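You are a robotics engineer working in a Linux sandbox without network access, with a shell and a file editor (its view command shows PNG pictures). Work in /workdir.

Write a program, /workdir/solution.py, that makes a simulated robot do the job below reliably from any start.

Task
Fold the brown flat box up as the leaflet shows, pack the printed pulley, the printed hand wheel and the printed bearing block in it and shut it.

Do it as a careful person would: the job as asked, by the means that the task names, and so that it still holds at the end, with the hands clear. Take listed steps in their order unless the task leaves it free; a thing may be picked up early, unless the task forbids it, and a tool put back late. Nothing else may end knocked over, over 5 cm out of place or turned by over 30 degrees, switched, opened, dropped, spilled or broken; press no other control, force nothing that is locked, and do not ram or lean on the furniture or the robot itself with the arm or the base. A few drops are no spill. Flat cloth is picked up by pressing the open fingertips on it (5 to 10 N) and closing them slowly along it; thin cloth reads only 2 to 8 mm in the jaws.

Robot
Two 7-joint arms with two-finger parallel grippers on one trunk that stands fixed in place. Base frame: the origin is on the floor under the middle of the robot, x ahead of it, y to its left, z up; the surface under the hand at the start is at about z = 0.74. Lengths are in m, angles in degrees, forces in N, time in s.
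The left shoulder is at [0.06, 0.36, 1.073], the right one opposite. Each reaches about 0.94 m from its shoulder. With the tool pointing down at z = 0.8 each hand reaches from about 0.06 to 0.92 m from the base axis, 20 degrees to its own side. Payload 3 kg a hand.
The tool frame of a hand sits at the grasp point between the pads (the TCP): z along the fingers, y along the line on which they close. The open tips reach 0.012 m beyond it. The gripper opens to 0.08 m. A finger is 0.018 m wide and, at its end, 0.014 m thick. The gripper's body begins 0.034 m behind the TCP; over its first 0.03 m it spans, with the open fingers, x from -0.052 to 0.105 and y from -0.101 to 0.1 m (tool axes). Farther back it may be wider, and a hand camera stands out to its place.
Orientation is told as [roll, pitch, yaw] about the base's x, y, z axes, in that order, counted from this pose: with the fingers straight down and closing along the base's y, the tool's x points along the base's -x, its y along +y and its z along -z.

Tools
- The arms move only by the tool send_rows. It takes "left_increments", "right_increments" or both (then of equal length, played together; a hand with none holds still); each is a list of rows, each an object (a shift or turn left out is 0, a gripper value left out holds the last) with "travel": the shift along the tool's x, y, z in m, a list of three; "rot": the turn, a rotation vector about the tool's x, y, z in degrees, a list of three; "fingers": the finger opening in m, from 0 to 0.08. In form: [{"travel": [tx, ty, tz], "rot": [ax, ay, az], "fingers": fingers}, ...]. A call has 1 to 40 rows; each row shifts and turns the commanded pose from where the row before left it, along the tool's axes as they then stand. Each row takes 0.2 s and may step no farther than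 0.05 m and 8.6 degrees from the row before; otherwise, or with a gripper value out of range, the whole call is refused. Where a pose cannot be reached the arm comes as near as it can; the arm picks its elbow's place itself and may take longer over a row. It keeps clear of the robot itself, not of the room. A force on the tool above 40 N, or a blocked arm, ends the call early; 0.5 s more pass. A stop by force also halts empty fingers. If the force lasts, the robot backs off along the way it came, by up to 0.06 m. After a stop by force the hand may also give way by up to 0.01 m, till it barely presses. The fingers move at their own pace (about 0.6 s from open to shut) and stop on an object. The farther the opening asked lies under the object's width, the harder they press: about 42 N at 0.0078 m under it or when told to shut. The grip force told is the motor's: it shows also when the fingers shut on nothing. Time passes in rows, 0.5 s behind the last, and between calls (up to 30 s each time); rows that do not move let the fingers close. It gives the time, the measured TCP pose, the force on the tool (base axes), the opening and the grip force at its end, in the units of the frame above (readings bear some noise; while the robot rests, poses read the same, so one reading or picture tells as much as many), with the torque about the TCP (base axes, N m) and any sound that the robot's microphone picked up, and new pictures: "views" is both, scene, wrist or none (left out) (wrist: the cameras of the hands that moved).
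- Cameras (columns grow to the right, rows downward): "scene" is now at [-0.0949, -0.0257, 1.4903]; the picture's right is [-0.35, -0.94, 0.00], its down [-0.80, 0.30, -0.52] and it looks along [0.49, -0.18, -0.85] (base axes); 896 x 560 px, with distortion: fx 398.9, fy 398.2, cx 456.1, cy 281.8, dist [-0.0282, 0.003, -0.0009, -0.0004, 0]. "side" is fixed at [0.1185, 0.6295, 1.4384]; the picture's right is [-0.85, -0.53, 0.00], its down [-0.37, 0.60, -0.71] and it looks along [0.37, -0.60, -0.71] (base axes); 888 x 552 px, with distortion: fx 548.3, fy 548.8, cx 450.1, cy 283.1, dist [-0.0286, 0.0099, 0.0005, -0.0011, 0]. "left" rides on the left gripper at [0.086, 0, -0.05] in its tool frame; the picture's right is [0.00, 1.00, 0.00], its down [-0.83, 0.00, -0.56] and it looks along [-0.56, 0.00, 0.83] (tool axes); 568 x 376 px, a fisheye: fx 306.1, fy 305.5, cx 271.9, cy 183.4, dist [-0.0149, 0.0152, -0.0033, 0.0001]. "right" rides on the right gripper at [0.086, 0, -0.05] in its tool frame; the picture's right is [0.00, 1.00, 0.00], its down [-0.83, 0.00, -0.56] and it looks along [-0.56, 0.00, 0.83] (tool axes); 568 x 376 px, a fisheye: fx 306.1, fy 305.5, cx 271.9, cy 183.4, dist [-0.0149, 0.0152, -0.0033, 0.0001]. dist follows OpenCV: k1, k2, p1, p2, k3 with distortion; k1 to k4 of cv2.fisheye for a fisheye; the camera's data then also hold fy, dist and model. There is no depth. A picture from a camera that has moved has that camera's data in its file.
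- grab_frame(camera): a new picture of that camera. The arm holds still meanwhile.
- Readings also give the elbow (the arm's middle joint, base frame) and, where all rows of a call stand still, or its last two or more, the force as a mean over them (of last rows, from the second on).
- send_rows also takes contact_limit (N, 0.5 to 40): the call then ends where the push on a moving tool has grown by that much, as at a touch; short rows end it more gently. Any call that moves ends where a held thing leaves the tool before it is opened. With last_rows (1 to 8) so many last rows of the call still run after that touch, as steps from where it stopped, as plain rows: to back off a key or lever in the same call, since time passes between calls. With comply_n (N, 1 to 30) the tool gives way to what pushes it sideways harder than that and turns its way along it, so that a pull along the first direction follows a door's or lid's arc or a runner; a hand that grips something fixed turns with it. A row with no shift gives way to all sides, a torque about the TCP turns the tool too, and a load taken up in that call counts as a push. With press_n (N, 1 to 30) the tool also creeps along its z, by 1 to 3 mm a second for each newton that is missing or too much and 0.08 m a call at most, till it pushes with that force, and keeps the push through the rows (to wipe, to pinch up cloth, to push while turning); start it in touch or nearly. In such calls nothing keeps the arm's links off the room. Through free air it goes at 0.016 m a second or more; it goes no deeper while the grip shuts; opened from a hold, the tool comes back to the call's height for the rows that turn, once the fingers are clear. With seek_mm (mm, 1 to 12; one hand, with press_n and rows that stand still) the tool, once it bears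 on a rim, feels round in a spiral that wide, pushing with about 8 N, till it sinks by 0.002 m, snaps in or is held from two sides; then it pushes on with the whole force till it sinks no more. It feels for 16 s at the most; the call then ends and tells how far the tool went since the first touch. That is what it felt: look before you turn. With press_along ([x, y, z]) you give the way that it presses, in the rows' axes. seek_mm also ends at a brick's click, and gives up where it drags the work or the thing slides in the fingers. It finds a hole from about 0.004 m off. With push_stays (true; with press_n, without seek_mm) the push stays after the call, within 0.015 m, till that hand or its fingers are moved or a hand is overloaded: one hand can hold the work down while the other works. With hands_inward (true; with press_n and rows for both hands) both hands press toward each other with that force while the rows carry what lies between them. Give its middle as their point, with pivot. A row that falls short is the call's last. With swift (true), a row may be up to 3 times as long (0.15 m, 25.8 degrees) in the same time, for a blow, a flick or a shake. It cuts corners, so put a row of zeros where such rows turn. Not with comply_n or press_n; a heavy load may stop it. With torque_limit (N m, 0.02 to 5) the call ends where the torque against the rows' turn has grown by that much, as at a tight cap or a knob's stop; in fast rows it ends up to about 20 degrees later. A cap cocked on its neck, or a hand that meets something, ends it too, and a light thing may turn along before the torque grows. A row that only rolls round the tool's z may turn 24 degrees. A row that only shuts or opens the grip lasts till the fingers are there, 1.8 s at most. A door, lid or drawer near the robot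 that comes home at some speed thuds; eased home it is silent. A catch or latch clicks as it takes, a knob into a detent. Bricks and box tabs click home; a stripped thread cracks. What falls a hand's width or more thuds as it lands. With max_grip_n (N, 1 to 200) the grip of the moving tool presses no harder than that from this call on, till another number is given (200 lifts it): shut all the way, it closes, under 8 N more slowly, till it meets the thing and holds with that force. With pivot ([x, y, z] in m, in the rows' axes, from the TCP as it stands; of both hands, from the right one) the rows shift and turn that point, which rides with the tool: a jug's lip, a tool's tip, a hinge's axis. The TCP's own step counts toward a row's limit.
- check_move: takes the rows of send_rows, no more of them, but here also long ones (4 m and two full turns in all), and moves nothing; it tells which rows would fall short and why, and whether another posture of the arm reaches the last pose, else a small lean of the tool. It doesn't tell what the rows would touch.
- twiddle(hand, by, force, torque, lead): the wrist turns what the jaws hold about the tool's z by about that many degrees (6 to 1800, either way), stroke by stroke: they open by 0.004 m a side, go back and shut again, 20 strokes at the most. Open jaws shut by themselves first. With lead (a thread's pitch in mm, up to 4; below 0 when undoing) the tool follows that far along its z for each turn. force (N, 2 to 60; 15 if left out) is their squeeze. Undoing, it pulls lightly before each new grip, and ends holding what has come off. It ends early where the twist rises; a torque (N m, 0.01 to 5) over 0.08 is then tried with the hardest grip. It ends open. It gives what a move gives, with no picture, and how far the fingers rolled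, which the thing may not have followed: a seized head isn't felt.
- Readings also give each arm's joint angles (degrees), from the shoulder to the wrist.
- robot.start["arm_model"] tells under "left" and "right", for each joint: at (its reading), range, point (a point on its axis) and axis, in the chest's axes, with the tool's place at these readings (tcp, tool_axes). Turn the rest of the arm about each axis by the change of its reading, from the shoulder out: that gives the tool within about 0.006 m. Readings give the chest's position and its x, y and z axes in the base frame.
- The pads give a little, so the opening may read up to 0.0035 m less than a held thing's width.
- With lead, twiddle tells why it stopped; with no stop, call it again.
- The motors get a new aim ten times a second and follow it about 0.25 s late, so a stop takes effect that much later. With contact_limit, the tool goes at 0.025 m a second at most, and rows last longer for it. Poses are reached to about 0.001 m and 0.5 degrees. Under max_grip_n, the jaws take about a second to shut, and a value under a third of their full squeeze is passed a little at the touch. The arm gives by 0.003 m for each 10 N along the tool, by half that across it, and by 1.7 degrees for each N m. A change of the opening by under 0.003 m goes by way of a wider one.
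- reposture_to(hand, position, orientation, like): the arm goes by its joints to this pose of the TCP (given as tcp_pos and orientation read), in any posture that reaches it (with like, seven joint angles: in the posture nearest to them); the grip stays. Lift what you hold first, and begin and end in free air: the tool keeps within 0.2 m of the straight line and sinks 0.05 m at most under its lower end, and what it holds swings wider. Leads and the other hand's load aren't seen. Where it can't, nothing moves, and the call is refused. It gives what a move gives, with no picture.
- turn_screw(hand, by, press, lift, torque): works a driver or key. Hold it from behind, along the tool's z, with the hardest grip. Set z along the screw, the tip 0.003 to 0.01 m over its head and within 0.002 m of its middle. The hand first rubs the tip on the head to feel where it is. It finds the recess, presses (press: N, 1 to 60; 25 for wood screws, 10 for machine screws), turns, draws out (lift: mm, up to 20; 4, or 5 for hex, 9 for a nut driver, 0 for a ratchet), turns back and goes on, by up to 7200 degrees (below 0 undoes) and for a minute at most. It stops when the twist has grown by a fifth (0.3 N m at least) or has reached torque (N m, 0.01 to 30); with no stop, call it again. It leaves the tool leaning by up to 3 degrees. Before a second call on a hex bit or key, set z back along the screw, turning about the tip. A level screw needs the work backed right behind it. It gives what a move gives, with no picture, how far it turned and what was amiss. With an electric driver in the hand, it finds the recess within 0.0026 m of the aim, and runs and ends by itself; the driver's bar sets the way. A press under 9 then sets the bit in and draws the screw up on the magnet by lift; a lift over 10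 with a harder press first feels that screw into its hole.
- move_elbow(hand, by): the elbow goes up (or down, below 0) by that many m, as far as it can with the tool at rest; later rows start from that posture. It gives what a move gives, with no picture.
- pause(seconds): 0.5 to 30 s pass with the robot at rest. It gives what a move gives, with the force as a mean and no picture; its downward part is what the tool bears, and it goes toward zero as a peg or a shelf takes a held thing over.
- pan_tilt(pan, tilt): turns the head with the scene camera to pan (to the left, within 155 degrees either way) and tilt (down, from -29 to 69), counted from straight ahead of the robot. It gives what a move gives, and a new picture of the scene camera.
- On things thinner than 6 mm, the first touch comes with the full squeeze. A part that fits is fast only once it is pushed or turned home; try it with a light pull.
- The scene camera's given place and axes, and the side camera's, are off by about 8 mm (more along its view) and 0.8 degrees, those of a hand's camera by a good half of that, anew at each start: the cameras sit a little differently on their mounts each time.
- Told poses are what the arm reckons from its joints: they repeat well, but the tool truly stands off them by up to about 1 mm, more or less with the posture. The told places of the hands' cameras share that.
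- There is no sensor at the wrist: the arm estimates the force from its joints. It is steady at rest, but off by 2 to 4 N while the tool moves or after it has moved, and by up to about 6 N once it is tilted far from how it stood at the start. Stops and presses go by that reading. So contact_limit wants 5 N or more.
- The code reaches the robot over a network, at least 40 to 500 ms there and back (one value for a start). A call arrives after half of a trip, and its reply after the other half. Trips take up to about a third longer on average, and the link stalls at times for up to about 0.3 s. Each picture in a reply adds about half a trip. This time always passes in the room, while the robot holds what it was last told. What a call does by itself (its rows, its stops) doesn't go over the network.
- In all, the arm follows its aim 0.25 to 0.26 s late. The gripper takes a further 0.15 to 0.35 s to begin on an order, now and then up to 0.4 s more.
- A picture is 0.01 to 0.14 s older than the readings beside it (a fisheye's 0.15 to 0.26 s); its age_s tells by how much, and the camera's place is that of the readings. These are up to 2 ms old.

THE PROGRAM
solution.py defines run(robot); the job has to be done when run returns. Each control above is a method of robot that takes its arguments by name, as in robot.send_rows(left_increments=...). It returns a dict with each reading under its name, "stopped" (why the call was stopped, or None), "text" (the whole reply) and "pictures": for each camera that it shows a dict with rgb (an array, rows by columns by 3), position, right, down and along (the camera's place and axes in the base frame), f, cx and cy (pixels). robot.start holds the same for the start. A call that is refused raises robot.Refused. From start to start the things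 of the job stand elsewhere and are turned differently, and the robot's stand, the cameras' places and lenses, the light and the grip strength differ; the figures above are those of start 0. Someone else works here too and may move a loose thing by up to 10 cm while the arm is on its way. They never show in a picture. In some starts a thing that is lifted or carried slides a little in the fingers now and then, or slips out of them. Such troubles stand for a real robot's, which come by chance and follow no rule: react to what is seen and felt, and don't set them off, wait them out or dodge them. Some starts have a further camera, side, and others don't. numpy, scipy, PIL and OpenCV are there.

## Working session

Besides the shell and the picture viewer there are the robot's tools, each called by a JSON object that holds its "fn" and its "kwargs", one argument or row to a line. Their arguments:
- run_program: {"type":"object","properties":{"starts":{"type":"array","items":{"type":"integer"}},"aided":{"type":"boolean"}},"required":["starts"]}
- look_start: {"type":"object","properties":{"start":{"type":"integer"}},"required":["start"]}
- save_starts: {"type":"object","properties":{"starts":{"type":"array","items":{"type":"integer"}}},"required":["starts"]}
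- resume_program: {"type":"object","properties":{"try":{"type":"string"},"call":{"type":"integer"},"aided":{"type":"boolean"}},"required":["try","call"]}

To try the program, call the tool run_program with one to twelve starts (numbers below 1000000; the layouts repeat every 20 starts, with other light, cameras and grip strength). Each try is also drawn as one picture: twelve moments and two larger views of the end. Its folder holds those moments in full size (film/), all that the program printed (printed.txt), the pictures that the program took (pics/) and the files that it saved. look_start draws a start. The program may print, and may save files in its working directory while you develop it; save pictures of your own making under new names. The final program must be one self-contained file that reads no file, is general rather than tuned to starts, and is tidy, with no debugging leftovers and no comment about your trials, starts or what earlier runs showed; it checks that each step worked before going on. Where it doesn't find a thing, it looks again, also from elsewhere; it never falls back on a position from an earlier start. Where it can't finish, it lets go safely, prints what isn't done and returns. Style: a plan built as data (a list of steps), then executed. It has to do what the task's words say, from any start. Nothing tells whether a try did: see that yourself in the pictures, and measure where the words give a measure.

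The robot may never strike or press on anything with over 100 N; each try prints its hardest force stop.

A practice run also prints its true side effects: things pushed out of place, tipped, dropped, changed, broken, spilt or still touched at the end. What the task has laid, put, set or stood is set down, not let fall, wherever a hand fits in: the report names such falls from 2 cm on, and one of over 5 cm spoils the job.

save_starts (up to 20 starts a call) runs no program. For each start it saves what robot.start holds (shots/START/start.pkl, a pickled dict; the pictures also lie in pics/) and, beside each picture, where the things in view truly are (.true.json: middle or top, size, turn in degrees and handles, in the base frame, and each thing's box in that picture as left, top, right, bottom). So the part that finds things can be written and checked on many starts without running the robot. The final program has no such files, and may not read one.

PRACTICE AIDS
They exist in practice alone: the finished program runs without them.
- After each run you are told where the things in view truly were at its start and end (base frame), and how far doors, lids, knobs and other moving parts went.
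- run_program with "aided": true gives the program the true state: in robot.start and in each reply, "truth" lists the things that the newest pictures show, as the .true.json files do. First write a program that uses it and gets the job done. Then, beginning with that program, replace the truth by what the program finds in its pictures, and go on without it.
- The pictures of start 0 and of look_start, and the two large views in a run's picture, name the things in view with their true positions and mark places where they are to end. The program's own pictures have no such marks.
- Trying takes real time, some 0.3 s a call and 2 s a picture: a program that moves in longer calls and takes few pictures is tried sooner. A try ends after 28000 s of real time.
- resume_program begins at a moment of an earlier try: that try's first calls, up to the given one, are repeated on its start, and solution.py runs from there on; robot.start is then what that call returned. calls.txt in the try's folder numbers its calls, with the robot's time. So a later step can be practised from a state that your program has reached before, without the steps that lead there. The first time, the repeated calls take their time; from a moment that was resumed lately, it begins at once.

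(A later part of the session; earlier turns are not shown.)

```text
truly, at the end (base frame, m): brown flat box middle [0.469, -0.073, 0.741], turned 0.0 degrees; printed pulley middle [0.428, -0.047, 0.753], turned -103.0 degrees; brown flat box inside top [0.469, -0.071, 0.743], turned 0.0 degrees; printed hand wheel middle [0.507, -0.047, 0.753], turned -50.0 degrees; printed bearing block middle [0.467, -0.103, 0.753], turned 180.0 degrees; brown flat box wall top middle [0.468, -0.162, 0.793], turned to 89.4 degrees (shut 90.0, open 0.0); brown flat box right front ear middle [0.526, -0.162, 0.767], turned to 89.6 degrees (shut 90.0, open 0.0); cloth tray middle [0.55, -0.41, 0.76], turned -90.0 degrees; brown flat box front wall middle [0.468, -0.165, 0.767], turned to 89.4 degrees (shut 90.0, open 0.0); brown flat box inner wall middle [0.468, -0.158, 0.767], turned to 89.9 degrees (shut 90.0, open 0.0); brown flat box lid flap middle [0.468, -0.154, 0.765], turned to 86.3 degrees (shut 90.0, open 0.0); brown flat box left front ear middle [0.411, -0.161, 0.767], turned to 89.6 degrees (shut 90.0, open 0.0); brown flat box right side middle [0.556, -0.073, 0.767], turned to 89.5 degrees (shut 90.0, open 0.0); brown flat box right lid wing middle [0.55, -0.07, 0.769], turned to 91.8 degrees (shut 90.0, open 0.0); brown flat box lid middle [0.469, -0.067, 0.789], turned to 93.6 degrees (shut 90.0, open 0.0); box leaflet middle [0.747, 0.258, 0.873], turned -84.0 degrees
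truly, parts that move: brown flat box back wall turns from 90 (shut) to 0 (open) degrees: -0 at the start, -2.3 to 90.5 on the way, 88.4 at the end; brown flat box right back ear turns from 90 (shut) to 0 (open) degrees: 0 at the start, -18.7 to 150.3 on the way, 89.5 at the end; brown flat box right side turns from 90 (shut) to 0 (open) degrees: 0 at the start, 0 to 142.9 on the way, 89.5 at the end; brown flat box left back ear turns from 90 (shut) to 0 (open) degrees: 0 at the start, -7.9 to 150 on the way, 89.5 at the end; brown flat box lid turns from 90 (shut) to 0 (open) degrees: 0 at the start, -1.3 to 93.6 on the way, 93.6 at the end; brown flat box left side turns from 90 (shut) to 0 (open) degrees: 0 at the start, 0 to 138.4 on the way, 89.2 at the end; brown flat box inner wall turns from 90 (shut) to 0 (open) degrees: 0 at the start, -0.8 to 108.1 on the way, 89.9 at the end; brown flat box right lid wing turns from 90 (shut) to 0 (open) degrees: 0 at the start, -0.1 to 155.6 on the way, 91.8 at the end
The box is folded, packed and shut.

start 290: the program ran to its end; ended at 1083 s after 584 calls; force stops 0; side effects: none; picture: runs/069_start290/film.png
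truly, at the start (base frame, m): brown flat box middle [0.456, 0.218, 0.741], turned -20.0 degrees; printed pulley middle [0.368, -0.083, 0.75], turned 8.0 degrees; brown flat box inside top [0.457, 0.219, 0.743], turned -20.0 degrees; printed hand wheel middle [0.642, -0.064, 0.75], turned 177.0 degrees; printed bearing block middle [0.507, -0.045, 0.75], turned -58.0 degrees; brown flat box back wall middle [0.497, 0.328, 0.741], turned to -0.0 degrees (shut 90.0, open 0.0); brown flat box right side middle [0.562, 0.179, 0.741], turned to 0.0 degrees (shut 90.0, open 0.0); brown flat box right back ear middle [0.602, 0.288, 0.741], turned to 0.0 degrees (shut 90.0, open 0.0); brown flat box left side middle [0.351, 0.257, 0.741], turned to 0.0 degrees (shut 90.0, open 0.0); brown flat box left back ear middle [0.392, 0.366, 0.741], turned to 0.0 degrees (shut 90.0, open 0.0); brown flat box front wall middle [0.416, 0.108, 0.741], turned to -0.0 degrees (shut 90.0, open 0.0); brown flat box lid middle [0.536, 0.433, 0.741], turned to 0.0 degrees (shut 90.0, open 0.0); brown flat box right front ear middle [0.521, 0.069, 0.741], turned to -0.0 degrees (shut 90.0, open 0.0); brown flat box wall top middle [0.406, 0.081, 0.741], turned to -0.0 degrees (shut 90.0, open 0.0); brown flat box right lid wing middle [0.633, 0.4, 0.741], turned to 0.0 degrees (shut 90.0, open 0.0); brown flat box left front ear middle [0.311, 0.147, 0.741], turned to -0.0 degrees (shut 90.0, open 0.0)
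truly, at the end (base frame, m): brown flat box middle [0.47, -0.021, 0.741], turned 0.0 degrees; printed pulley middle [0.427, 0.004, 0.753], turned 3.0 degrees; brown flat box inside top [0.47, -0.02, 0.743], turned 0.0 degrees; printed hand wheel middle [0.507, 0.004, 0.753], turned 172.0 degrees; printed bearing block middle [0.467, -0.051, 0.761], turned 180.0 degrees; cloth tray middle [0.55, -0.36, 0.76], turned -90.0 degrees; brown flat box wall top middle [0.469, -0.11, 0.793], turned to 88.3 degrees (shut 90.0, open 0.0); brown flat box right front ear middle [0.527, -0.11, 0.767], turned to 89.6 degrees (shut 90.0, open 0.0); brown flat box front wall middle [0.469, -0.113, 0.767], turned to 89.4 degrees (shut 90.0, open 0.0); brown flat box inner wall middle [0.469, -0.106, 0.768], turned to 90.9 degrees (shut 90.0, open 0.0); brown flat box lid flap middle [0.469, -0.102, 0.765], turned to 86.0 degrees (shut 90.0, open 0.0); brown flat box left front ear middle [0.412, -0.11, 0.767], turned to 89.6 degrees (shut 90.0, open 0.0); brown flat box right side middle [0.556, -0.022, 0.767], turned to 89.6 degrees (shut 90.0, open 0.0); brown flat box right lid wing middle [0.551, -0.018, 0.769], turned to 92.6 degrees (shut 90.0, open 0.0); brown flat box lid middle [0.47, -0.015, 0.789], turned to 93.9 degrees (shut 90.0, open 0.0); brown flat box left lid wing middle [0.388, -0.017, 0.769], turned to 92.3 degrees (shut 90.0, open 0.0)
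truly, parts that move: brown flat box back wall turns from 90 (shut) to 0 (open) degrees: -0 at the start, -1.1 to 90.5 on the way, 88.3 at the end; brown flat box right side turns from 90 (shut) to 0 (open) degrees: 0 at the start, 0 to 142 on the way, 89.6 at the end; brown flat box right back ear turns from 90 (shut) to 0 (open) degrees: 0 at the start, -16.3 to 150.6 on the way, 90.4 at the end; brown flat box left side turns from 90 (shut) to 0 (open) degrees: 0 at the start, 0 to 140.6 on the way, 89.2 at the end; brown flat box left back ear turns from 90 (shut) to 0 (open) degrees: 0 at the start, -12.5 to 150 on the way, 90.3 at the end; brown flat box front wall turns from 90 (shut) to 0 (open) degrees: -0 at the start, -0.2 to 90.8 on the way, 89.4 at the end; brown flat box lid turns from 90 (shut) to 0 (open) degrees: 0 at the start, -2.5 to 93.9 on the way, 93.9 at the end; brown flat box right front ear turns from 90 (shut) to 0 (open) degrees: -0 at the start, -16.4 to 151.3 on the way, 89.6 at the end
pack the bearing block: the bearing block is not in the jaws
The box is folded, packed and shut.

start 291: the program ran to its end; ended at 1105 s after 555 calls; force stops 0; side effects: none; picture: runs/069_start291/film.png
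truly, at the start (base frame, m): brown flat box middle [0.504, 0.071, 0.741], turned 24.0 degrees; printed pulley middle [0.504, -0.215, 0.75], turned 12.0 degrees; brown flat box inside top [0.504, 0.073, 0.743], turned 24.0 degrees; printed hand wheel middle [0.642, -0.23, 0.75], turned -98.0 degrees; printed bearing block middle [0.632, -0.155, 0.75], turned 180.0 degrees; brown flat box back wall middle [0.458, 0.179, 0.741], turned to -0.0 degrees (shut 90.0, open 0.0); brown flat box right side middle [0.607, 0.116, 0.741], turned to -0.0 degrees (shut 90.0, open 0.0); brown flat box right back ear middle [0.561, 0.223, 0.741], turned to 0.0 degrees (shut 90.0, open 0.0); brown flat box left side middle [0.402, 0.026, 0.741], turned to 0.0 degrees (shut 90.0, open 0.0); brown flat box left back ear middle [0.355, 0.134, 0.741], turned to 0.0 degrees (shut 90.0, open 0.0); brown flat box front wall middle [0.551, -0.036, 0.741], turned to -0.0 degrees (shut 90.0, open 0.0); cloth tray middle [0.6, -0.46, 0.76], turned -90.0 degrees; brown flat box lid middle [0.413, 0.281, 0.741], turned to -0.0 degrees (shut 90.0, open 0.0); brown flat box right front ear middle [0.654, 0.008, 0.741], turned to -0.0 degrees (shut 90.0, open 0.0); brown flat box left front ear middle [0.449, -0.081, 0.741], turned to -0.0 degrees (shut 90.0, open 0.0); brown flat box right lid wing middle [0.505, 0.325, 0.741], turned to 0.0 degrees (shut 90.0, open 0.0)
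truly, at the end (base frame, m): brown flat box middle [0.471, -0.07, 0.741], turned 0.0 degrees; printed pulley middle [0.428, -0.044, 0.753], turned 7.0 degrees; brown flat box inside top [0.471, -0.069, 0.743], turned 0.0 degrees; printed hand wheel middle [0.511, -0.045, 0.753], turned -148.0 degrees; printed bearing block middle [0.471, -0.102, 0.753], turned -180.0 degrees; brown flat box wall top middle [0.471, -0.159, 0.793], turned to 89.6 degrees (shut 90.0, open 0.0); brown flat box right front ear middle [0.529, -0.159, 0.767], turned to 89.6 degrees (shut 90.0, open 0.0); brown flat box front wall middle [0.471, -0.162, 0.767], turned to 89.4 degrees (shut 90.0, open 0.0); brown flat box inner wall middle [0.471, -0.155, 0.767], turned to 89.6 degrees (shut 90.0, open 0.0); brown flat box lid flap middle [0.471, -0.151, 0.765], turned to 85.8 degrees (shut 90.0, open 0.0); cloth tray middle [0.6, -0.46, 0.76], turned -90.0 degrees; brown flat box left front ear middle [0.414, -0.159, 0.767], turned to 89.6 degrees (shut 90.0, open 0.0); brown flat box right side middle [0.558, -0.07, 0.767], turned to 89.6 degrees (shut 90.0, open 0.0); brown flat box lid middle [0.471, -0.064, 0.789], turned to 94.0 degrees (shut 90.0, open 0.0); brown flat box right lid wing middle [0.552, -0.066, 0.769], turned to 92.5 degrees (shut 90.0, open 0.0); brown flat box left lid wing middle [0.39, -0.066, 0.769], turned to 93.1 degrees (shut 90.0, open 0.0)
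truly, parts that move: brown flat box back wall turns from 90 (shut) to 0 (open) degrees: -0 at the start, -1.5 to 90.5 on the way, 88.1 at the end; brown flat box right side turns from 90 (shut) to 0 (open) degrees: -0 at the start, -0 to 138.8 on the way, 89.6 at the end; brown flat box right back ear turns from 90 (shut) to 0 (open) degrees: 0 at the start, -8.7 to 151.1 on the way, 90.2 at the end; brown flat box left side turns from 90 (shut) to 0 (open) degrees: 0 at the start, 0 to 140.4 on the way, 89.2 at the end; brown flat box left back ear turns from 90 (shut) to 0 (open) degrees: 0 at the start, -12 to 150.2 on the way, 90.1 at the end; brown flat box front wall turns from 90 (shut) to 0 (open) degrees: -0 at the start, -0.4 to 90.6 on the way, 89.4 at the end; brown flat box lid turns from 90 (shut) to 0 (open) degrees: -0 at the start, -2.1 to 94 on the way, 94 at the end; brown flat box right front ear turns from 90 (shut) to 0 (open) degrees: -0 at the start, -8.7 to 150.4 on the way, 89.6 at the end
The box is folded, packed and shut.

start 293: the program ran to its end; ended at 1050 s after 563 calls; force stops 0; side effects: none; picture: runs/069_start293/film.png
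truly, at the start (base frame, m): brown flat box middle [0.581, 0.018, 0.741], turned -14.0 degrees; printed pulley middle [0.43, -0.225, 0.75], turned -163.0 degrees; brown flat box inside top [0.581, 0.02, 0.743], turned -14.0 degrees; printed hand wheel middle [0.535, -0.248, 0.75], turned 37.0 degrees; printed bearing block middle [0.728, -0.228, 0.75], turned 48.0 degrees; brown flat box back wall middle [0.609, 0.132, 0.741], turned to -0.0 degrees (shut 90.0, open 0.0); brown flat box inner wall middle [0.539, -0.151, 0.741], turned to 0.0 degrees (shut 90.0, open 0.0); brown flat box left back ear middle [0.5, 0.159, 0.741], turned to 0.0 degrees (shut 90.0, open 0.0); brown flat box right back ear middle [0.718, 0.105, 0.741], turned to 0.0 degrees (shut 90.0, open 0.0); cloth tray middle [0.65, -0.46, 0.76], turned -90.0 degrees; brown flat box left side middle [0.472, 0.045, 0.741], turned to 0.0 degrees (shut 90.0, open 0.0); brown flat box lid middle [0.636, 0.241, 0.741], turned to 0.0 degrees (shut 90.0, open 0.0); brown flat box right side middle [0.69, -0.009, 0.741], turned to 0.0 degrees (shut 90.0, open 0.0); brown flat box wall top middle [0.546, -0.123, 0.741], turned to -0.0 degrees (shut 90.0, open 0.0); box leaflet middle [0.877, 0.109, 0.873], turned -92.0 degrees; brown flat box left lid wing middle [0.538, 0.269, 0.741], turned to 0.0 degrees (shut 90.0, open 0.0)
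truly, at the end (base frame, m): brown flat box middle [0.472, -0.073, 0.741], turned 0.0 degrees; printed pulley middle [0.431, -0.046, 0.753], turned -168.0 degrees; brown flat box inside top [0.472, -0.071, 0.743], turned 0.0 degrees; printed hand wheel middle [0.508, -0.045, 0.753], turned 31.0 degrees; printed bearing block middle [0.469, -0.102, 0.753], turned 1.0 degrees; brown flat box wall top middle [0.472, -0.161, 0.793], turned to 89.1 degrees (shut 90.0, open 0.0); brown flat box right front ear middle [0.529, -0.161, 0.767], turned to 89.6 degrees (shut 90.0, open 0.0); brown flat box front wall middle [0.472, -0.165, 0.767], turned to 89.4 degrees (shut 90.0, open 0.0); brown flat box inner wall middle [0.472, -0.157, 0.767], turned to 90.1 degrees (shut 90.0, open 0.0); brown flat box lid flap middle [0.472, -0.153, 0.765], turned to 85.8 degrees (shut 90.0, open 0.0); brown flat box left front ear middle [0.415, -0.161, 0.766], turned to 89.6 degrees (shut 90.0, open 0.0); cloth tray middle [0.65, -0.46, 0.76], turned -90.0 degrees; brown flat box right side middle [0.558, -0.072, 0.767], turned to 89.6 degrees (shut 90.0, open 0.0); brown flat box lid middle [0.472, -0.066, 0.789], turned to 94.0 degrees (shut 90.0, open 0.0); brown flat box right lid wing middle [0.553, -0.068, 0.769], turned to 92.3 degrees (shut 90.0, open 0.0); brown flat box left lid wing middle [0.39, -0.069, 0.769], turned to 91.8 degrees (shut 90.0, open 0.0)
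truly, parts that move: brown flat box back wall turns from 90 (shut) to 0 (open) degrees: -0 at the start, -1.2 to 90.5 on the way, 88.1 at the end; brown flat box inner wall turns from 90 (shut) to 0 (open) degrees: 0 at the start, -0.4 to 109 on the way, 90.1 at the end; brown flat box left back ear turns from 90 (shut) to 0 (open) degrees: 0 at the start, -12.8 to 150.7 on the way, 89.5 at the end; brown flat box right back ear turns from 90 (shut) to 0 (open) degrees: 0 at the start, -14.2 to 150.9 on the way, 89.5 at the end; brown flat box left side turns from 90 (shut) to 0 (open) degrees: 0 at the start, 0 to 140.8 on the way, 91.1 at the end; brown flat box lid turns from 90 (shut) to 0 (open) degrees: 0 at the start, -1.6 to 94 on the way, 94 at the end; brown flat box right side turns from 90 (shut) to 0 (open) degrees: 0 at the start, 0 to 141.5 on the way, 89.6 at the end; brown flat box wall top turns from 90 (shut) to 0 (open) degrees: -0 at the start, -0.7 to 98.3 on the way, 89.1 at the end
The box is folded, packed and shut.

start 294: the program ran to its end; ended at 1245 s after 568 calls; force stops 0; side effects: none; picture: runs/069_start294/film.png
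truly, at the start (base frame, m): brown flat box middle [0.514, 0.09, 0.741], turned 19.0 degrees; printed pulley middle [0.399, -0.136, 0.75], turned 107.0 degrees; brown flat box inside top [0.514, 0.092, 0.743], turned 19.0 degrees; printed hand wheel middle [0.51, -0.175, 0.75], turned 3.0 degrees; printed bearing block middle [0.639, -0.157, 0.75], turned 139.0 degrees; brown flat box right back ear middle [0.582, 0.237, 0.741], turned to 0.0 degrees (shut 90.0, open 0.0); brown flat box right side middle [0.62, 0.127, 0.741], turned to 0.0 degrees (shut 90.0, open 0.0); box leaflet middle [0.856, 0.058, 0.873], turned -88.0 degrees; brown flat box right lid wing middle [0.535, 0.344, 0.741], turned to 0.0 degrees (shut 90.0, open 0.0); brown flat box back wall middle [0.476, 0.201, 0.741], turned to -0.0 degrees (shut 90.0, open 0.0); brown flat box right front ear middle [0.658, 0.016, 0.741], turned to -0.0 degrees (shut 90.0, open 0.0); brown flat box inner wall middle [0.571, -0.075, 0.741], turned to 0.0 degrees (shut 90.0, open 0.0); cloth tray middle [0.55, -0.41, 0.76], turned -90.0 degrees; brown flat box left front ear middle [0.447, -0.057, 0.741], turned to -0.0 degrees (shut 90.0, open 0.0); brown flat box wall top middle [0.562, -0.048, 0.741], turned to -0.0 degrees (shut 90.0, open 0.0); brown flat box lid middle [0.439, 0.307, 0.741], turned to 0.0 degrees (shut 90.0, open 0.0)
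truly, at the end (base frame, m): brown flat box middle [0.47, -0.072, 0.741], turned 0.0 degrees; printed pulley middle [0.43, -0.046, 0.753], turned 101.0 degrees; brown flat box inside top [0.47, -0.071, 0.743], turned 0.0 degrees; printed hand wheel middle [0.507, -0.044, 0.753], turned -3.0 degrees; printed bearing block middle [0.468, -0.101, 0.753], turned 180.0 degrees; brown flat box wall top middle [0.47, -0.161, 0.793], turned to 88.3 degrees (shut 90.0, open 0.0); brown flat box right front ear middle [0.527, -0.161, 0.767], turned to 89.6 degrees (shut 90.0, open 0.0); cloth tray middle [0.55, -0.41, 0.76], turned -90.0 degrees; brown flat box front wall middle [0.47, -0.164, 0.767], turned to 89.4 degrees (shut 90.0, open 0.0); brown flat box inner wall middle [0.47, -0.157, 0.768], turned to 90.9 degrees (shut 90.0, open 0.0); brown flat box lid flap middle [0.47, -0.153, 0.766], turned to 85.9 degrees (shut 90.0, open 0.0); brown flat box left front ear middle [0.412, -0.161, 0.767], turned to 89.6 degrees (shut 90.0, open 0.0); brown flat box right side middle [0.556, -0.072, 0.767], turned to 89.6 degrees (shut 90.0, open 0.0); brown flat box right lid wing middle [0.551, -0.068, 0.77], turned to 92.7 degrees (shut 90.0, open 0.0); brown flat box lid middle [0.47, -0.066, 0.79], turned to 93.9 degrees (shut 90.0, open 0.0); brown flat box left lid wing middle [0.389, -0.068, 0.77], turned to 92.3 degrees (shut 90.0, open 0.0)
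truly, parts that move: brown flat box right back ear turns from 90 (shut) to 0 (open) degrees: 0 at the start, -9.3 to 151.3 on the way, 90.1 at the end; brown flat box right side turns from 90 (shut) to 0 (open) degrees: 0 at the start, 0 to 139.1 on the way, 89.6 at the end; brown flat box right lid wing turns from 90 (shut) to 0 (open) degrees: 0 at the start, -0.1 to 156.8 on the way, 92.7 at the end; brown flat box back wall turns from 90 (shut) to 0 (open) degrees: -0 at the start, -1.8 to 90.5 on the way, 88 at the end; brown flat box right front ear turns from 90 (shut) to 0 (open) degrees: -0 at the start, -9.4 to 150.5 on the way, 89.6 at the end; brown flat box inner wall turns from 90 (shut) to 0 (open) degrees: 0 at the start, -0.4 to 107.6 on the way, 90.9 at the end; brown flat box left front ear turns from 90 (shut) to 0 (open) degrees: -0 at the start, -12.3 to 150.9 on the way, 89.6 at the end; brown flat box wall top turns from 90 (shut) to 0 (open) degrees: -0 at the start, -0.7 to 98.4 on the way, 88.3 at the end
The box is folded, packed and shut.

start 297: the program ran to its end; ended at 1137 s after 590 calls; force stops 0; side effects: none; picture: runs/069_start297/film.png
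truly, at the start (base frame, m): brown flat box middle [0.541, 0.047, 0.741], turned -6.0 degrees; printed pulley middle [0.489, -0.195, 0.75], turned 79.0 degrees; brown flat box inside top [0.541, 0.048, 0.743], turned -6.0 degrees; printed hand wheel middle [0.329, -0.038, 0.75], turned 79.0 degrees; printed bearing block middle [0.318, -0.224, 0.75], turned -141.0 degrees; cloth tray middle [0.55, -0.41, 0.76], turned -90.0 degrees; brown flat box back wall middle [0.554, 0.163, 0.741], turned to -0.0 degrees (shut 90.0, open 0.0); brown flat box lid middle [0.566, 0.274, 0.741], turned to 0.0 degrees (shut 90.0, open 0.0); brown flat box left back ear middle [0.443, 0.175, 0.741], turned to 0.0 degrees (shut 90.0, open 0.0); brown flat box left lid wing middle [0.465, 0.289, 0.741], turned to 0.0 degrees (shut 90.0, open 0.0); brown flat box inner wall middle [0.522, -0.127, 0.741], turned to 0.0 degrees (shut 90.0, open 0.0); brown flat box right back ear middle [0.665, 0.15, 0.741], turned to 0.0 degrees (shut 90.0, open 0.0); brown flat box right lid wing middle [0.668, 0.267, 0.741], turned to 0.0 degrees (shut 90.0, open 0.0); brown flat box left side middle [0.43, 0.059, 0.741], turned to 0.0 degrees (shut 90.0, open 0.0); brown flat box wall top middle [0.525, -0.099, 0.741], turned to -0.0 degrees (shut 90.0, open 0.0); brown flat box lid flap middle [0.578, 0.381, 0.741], turned to 0.0 degrees (shut 90.0, open 0.0)
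truly, at the end (base frame, m): brown flat box middle [0.471, -0.076, 0.741], turned 0.0 degrees; printed pulley middle [0.43, -0.049, 0.753], turned 74.0 degrees; brown flat box inside top [0.471, -0.074, 0.743], turned 0.0 degrees; printed hand wheel middle [0.51, -0.048, 0.753], turned 73.0 degrees; printed bearing block middle [0.468, -0.104, 0.753], turned 179.0 degrees; brown flat box wall top middle [0.471, -0.164, 0.793], turned to 88.0 degrees (shut 90.0, open 0.0); brown flat box right front ear middle [0.528, -0.164, 0.767], turned to 89.6 degrees (shut 90.0, open 0.0); cloth tray middle [0.55, -0.41, 0.76], turned -90.0 degrees; brown flat box front wall middle [0.471, -0.167, 0.767], turned to 89.4 degrees (shut 90.0, open 0.0); brown flat box inner wall middle [0.471, -0.16, 0.768], turned to 91.2 degrees (shut 90.0, open 0.0); brown flat box lid flap middle [0.471, -0.156, 0.765], turned to 85.9 degrees (shut 90.0, open 0.0); brown flat box left front ear middle [0.413, -0.164, 0.767], turned to 89.6 degrees (shut 90.0, open 0.0); brown flat box right side middle [0.558, -0.076, 0.767], turned to 89.6 degrees (shut 90.0, open 0.0); brown flat box lid middle [0.471, -0.069, 0.789], turned to 93.9 degrees (shut 90.0, open 0.0); brown flat box right lid wing middle [0.552, -0.072, 0.769], turned to 92.6 degrees (shut 90.0, open 0.0); brown flat box left lid wing middle [0.39, -0.071, 0.769], turned to 92.5 degrees (shut 90.0, open 0.0)
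truly, parts that move: brown flat box back wall turns from 90 (shut) to 0 (open) degrees: -0 at the start, -1.2 to 90.5 on the way, 88.2 at the end; brown flat box lid turns from 90 (shut) to 0 (open) degrees: 0 at the start, -1.1 to 93.9 on the way, 93.9 at the end; brown flat box left back ear turns from 90 (shut) to 0 (open) degrees: 0 at the start, -13.3 to 150.8 on the way, 90.3 at the end; brown flat box left lid wing turns from 90 (shut) to 0 (open) degrees: 0 at the start, 0 to 156.7 on the way, 92.5 at the end; brown flat box inner wall turns from 90 (shut) to 0 (open) degrees: 0 at the start, -0.4 to 109.2 on the way, 91.2 at the end; brown flat box right back ear turns from 90 (shut) to 0 (open) degrees: 0 at the start, -8.8 to 150.9 on the way, 90.3 at the end; brown flat box right lid wing turns from 90 (shut) to 0 (open) degrees: 0 at the start, 0 to 157 on the way, 92.6 at the end; brown flat box left side turns from 90 (shut) to 0 (open) degrees: 0 at the start, 0 to 141 on the way, 89.1 at the end
The box is folded, packed and shut.

start 299: the program ran to its end; ended at 1143 s after 577 calls; force stops 0; side effects: none; picture: runs/069_start299/film.png
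truly, at the start (base frame, m): brown flat box middle [0.47, 0.148, 0.741], turned 5.0 degrees; printed pulley middle [0.408, -0.113, 0.75], turned 156.0 degrees; brown flat box inside top [0.47, 0.149, 0.743], turned 5.0 degrees; printed hand wheel middle [0.658, -0.159, 0.75], turned -15.0 degrees; printed bearing block middle [0.673, -0.05, 0.75], turned 145.0 degrees; cloth tray middle [0.6, -0.36, 0.76], turned -90.0 degrees; brown flat box right side middle [0.582, 0.157, 0.741], turned to 0.0 degrees (shut 90.0, open 0.0); brown flat box right back ear middle [0.573, 0.273, 0.741], turned to 0.0 degrees (shut 90.0, open 0.0); brown flat box right front ear middle [0.591, 0.039, 0.741], turned to -0.0 degrees (shut 90.0, open 0.0); brown flat box back wall middle [0.461, 0.265, 0.741], turned to -0.0 degrees (shut 90.0, open 0.0); box leaflet middle [0.799, 0.336, 0.873], turned -90.0 degrees; brown flat box front wall middle [0.479, 0.031, 0.741], turned to -0.0 degrees (shut 90.0, open 0.0); brown flat box wall top middle [0.482, 0.002, 0.741], turned to -0.0 degrees (shut 90.0, open 0.0); brown flat box right lid wing middle [0.554, 0.388, 0.741], turned to 0.0 degrees (shut 90.0, open 0.0); brown flat box left side middle [0.358, 0.139, 0.741], turned to 0.0 degrees (shut 90.0, open 0.0); brown flat box inner wall middle [0.484, -0.026, 0.741], turned to 0.0 degrees (shut 90.0, open 0.0)
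truly, at the end (base frame, m): brown flat box middle [0.47, -0.011, 0.741], turned 0.0 degrees; printed pulley middle [0.428, 0.015, 0.753], turned 154.0 degrees; brown flat box inside top [0.47, -0.01, 0.743], turned 0.0 degrees; printed hand wheel middle [0.507, 0.014, 0.753], turned -16.0 degrees; printed bearing block middle [0.468, -0.041, 0.753], turned 179.0 degrees; cloth tray middle [0.6, -0.36, 0.76], turned -90.0 degrees; brown flat box wall top middle [0.47, -0.1, 0.793], turned to 88.5 degrees (shut 90.0, open 0.0); brown flat box right front ear middle [0.527, -0.1, 0.767], turned to 89.6 degrees (shut 90.0, open 0.0); brown flat box front wall middle [0.47, -0.103, 0.767], turned to 89.4 degrees (shut 90.0, open 0.0); brown flat box inner wall middle [0.47, -0.096, 0.768], turned to 90.7 degrees (shut 90.0, open 0.0); brown flat box lid flap middle [0.47, -0.092, 0.765], turned to 86.0 degrees (shut 90.0, open 0.0); brown flat box left front ear middle [0.412, -0.1, 0.767], turned to 89.6 degrees (shut 90.0, open 0.0); box leaflet middle [0.799, 0.336, 0.873], turned -90.0 degrees; brown flat box right side middle [0.557, -0.012, 0.767], turned to 89.6 degrees (shut 90.0, open 0.0); brown flat box right lid wing middle [0.551, -0.008, 0.769], turned to 92.5 degrees (shut 90.0, open 0.0); brown flat box lid middle [0.47, -0.005, 0.789], turned to 93.8 degrees (shut 90.0, open 0.0)
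truly, parts that move: brown flat box right side turns from 90 (shut) to 0 (open) degrees: 0 at the start, 0 to 139.5 on the way, 89.6 at the end; brown flat box right back ear turns from 90 (shut) to 0 (open) degrees: 0 at the start, -10.2 to 151.9 on the way, 90.2 at the end; brown flat box right front ear turns from 90 (shut) to 0 (open) degrees: -0 at the start, -10.2 to 150.4 on the way, 89.6 at the end; brown flat box back wall turns from 90 (shut) to 0 (open) degrees: -0 at the start, -2 to 90.5 on the way, 88.3 at the end; brown flat box front wall turns from 90 (shut) to 0 (open) degrees: -0 at the start, -2.3 to 92.4 on the way, 89.4 at the end; brown flat box wall top turns from 90 (shut) to 0 (open) degrees: -0 at the start, -0.9 to 98.3 on the way, 88.5 at the end; brown flat box right lid wing turns from 90 (shut) to 0 (open) degrees: 0 at the start, -0.1 to 157 on the way, 92.5 at the end; brown flat box left side turns from 90 (shut) to 0 (open) degrees: 0 at the start, 0 to 138.6 on the way, 89.1 at the end
The box is folded, packed and shut.
```

```bash
cd /workdir && python3 - <<'P'
from PIL import Image, ImageDraw
import glob,os
S=[295,315,281,282,283,286,290,291,293,294,297,299]
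W=Image.new('RGB',(4*420,3*300)); V=Image.new('RGB',(4*420,3*278))
for i,s in enumerate(S):
    d='runs/069_start%d'%s
    f=sorted(glob.glob(d+'/pics/*_scene.png'))[-1]
    im=Image.open(f).convert('RGB'); w,h=im.size
    im=im.crop((w//2-130,h//2-160,w//2+290,h//2+140)); ImageDraw.Draw(im).text((4,4),str(s),fill='yellow'); W.paste(im,(420*(i%4),300*(i//4)))
    f=sorted(glob.glob(d+'/pics/*_right.png'))[-1]
    im=Image.open(f).convert('RGB').resize((420,278)); ImageDraw.Draw(im).text((4,4),str(s),fill='yellow'); V.paste(im,(420*(i%4),278*(i//4)))
W.save('/tmp/end.png'); V.save('/tmp/in.png')
P
cmp solution.py dev/solution_069.py && cmp solution.py runs/069_start290/solution.py && echo identical; grep -n -i -E "truth|open\(|start [0-9]|TODO|debug" solution.py; python3 -m pyflakes solution.py 2>&1 | head
```

```text
identical
python3.13: No module named pyflakes
```

View /tmp/end.png

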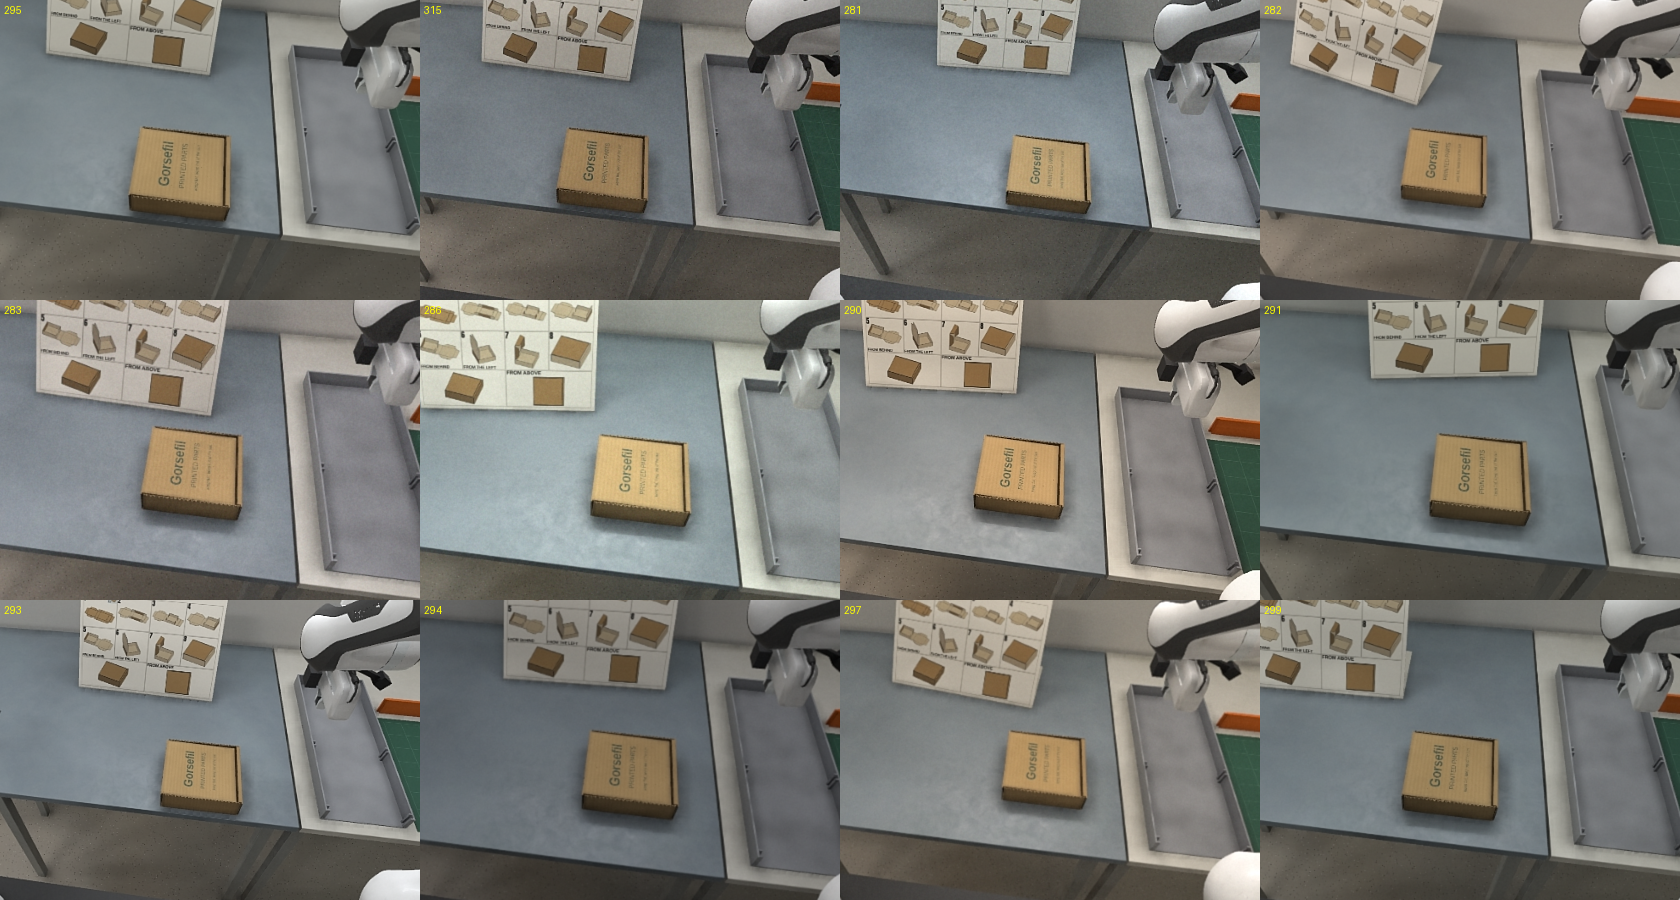

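View /tmp/in.png

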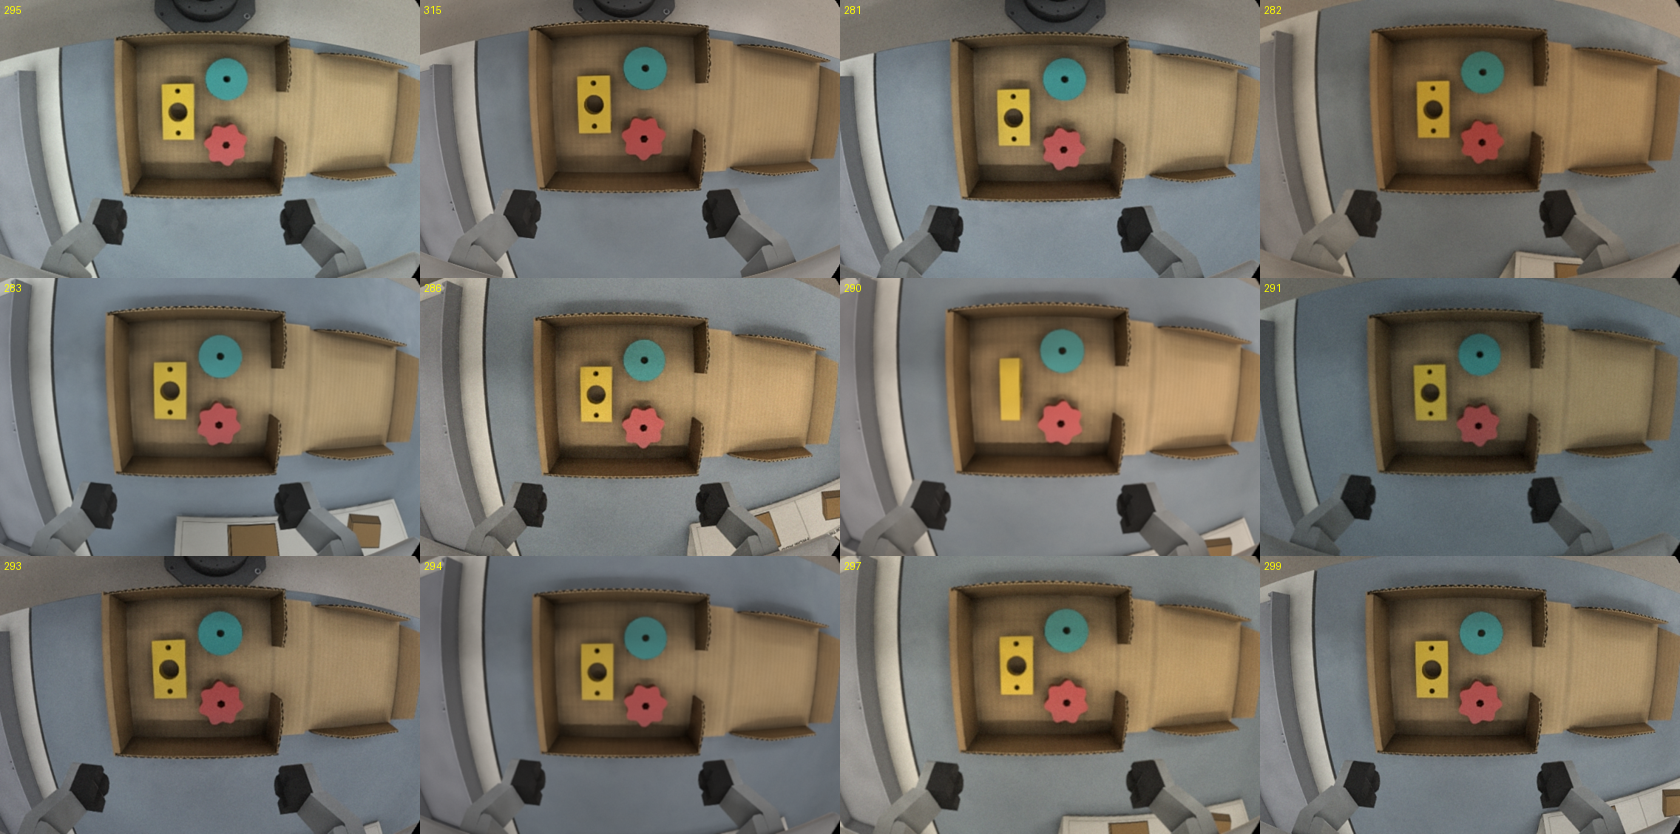

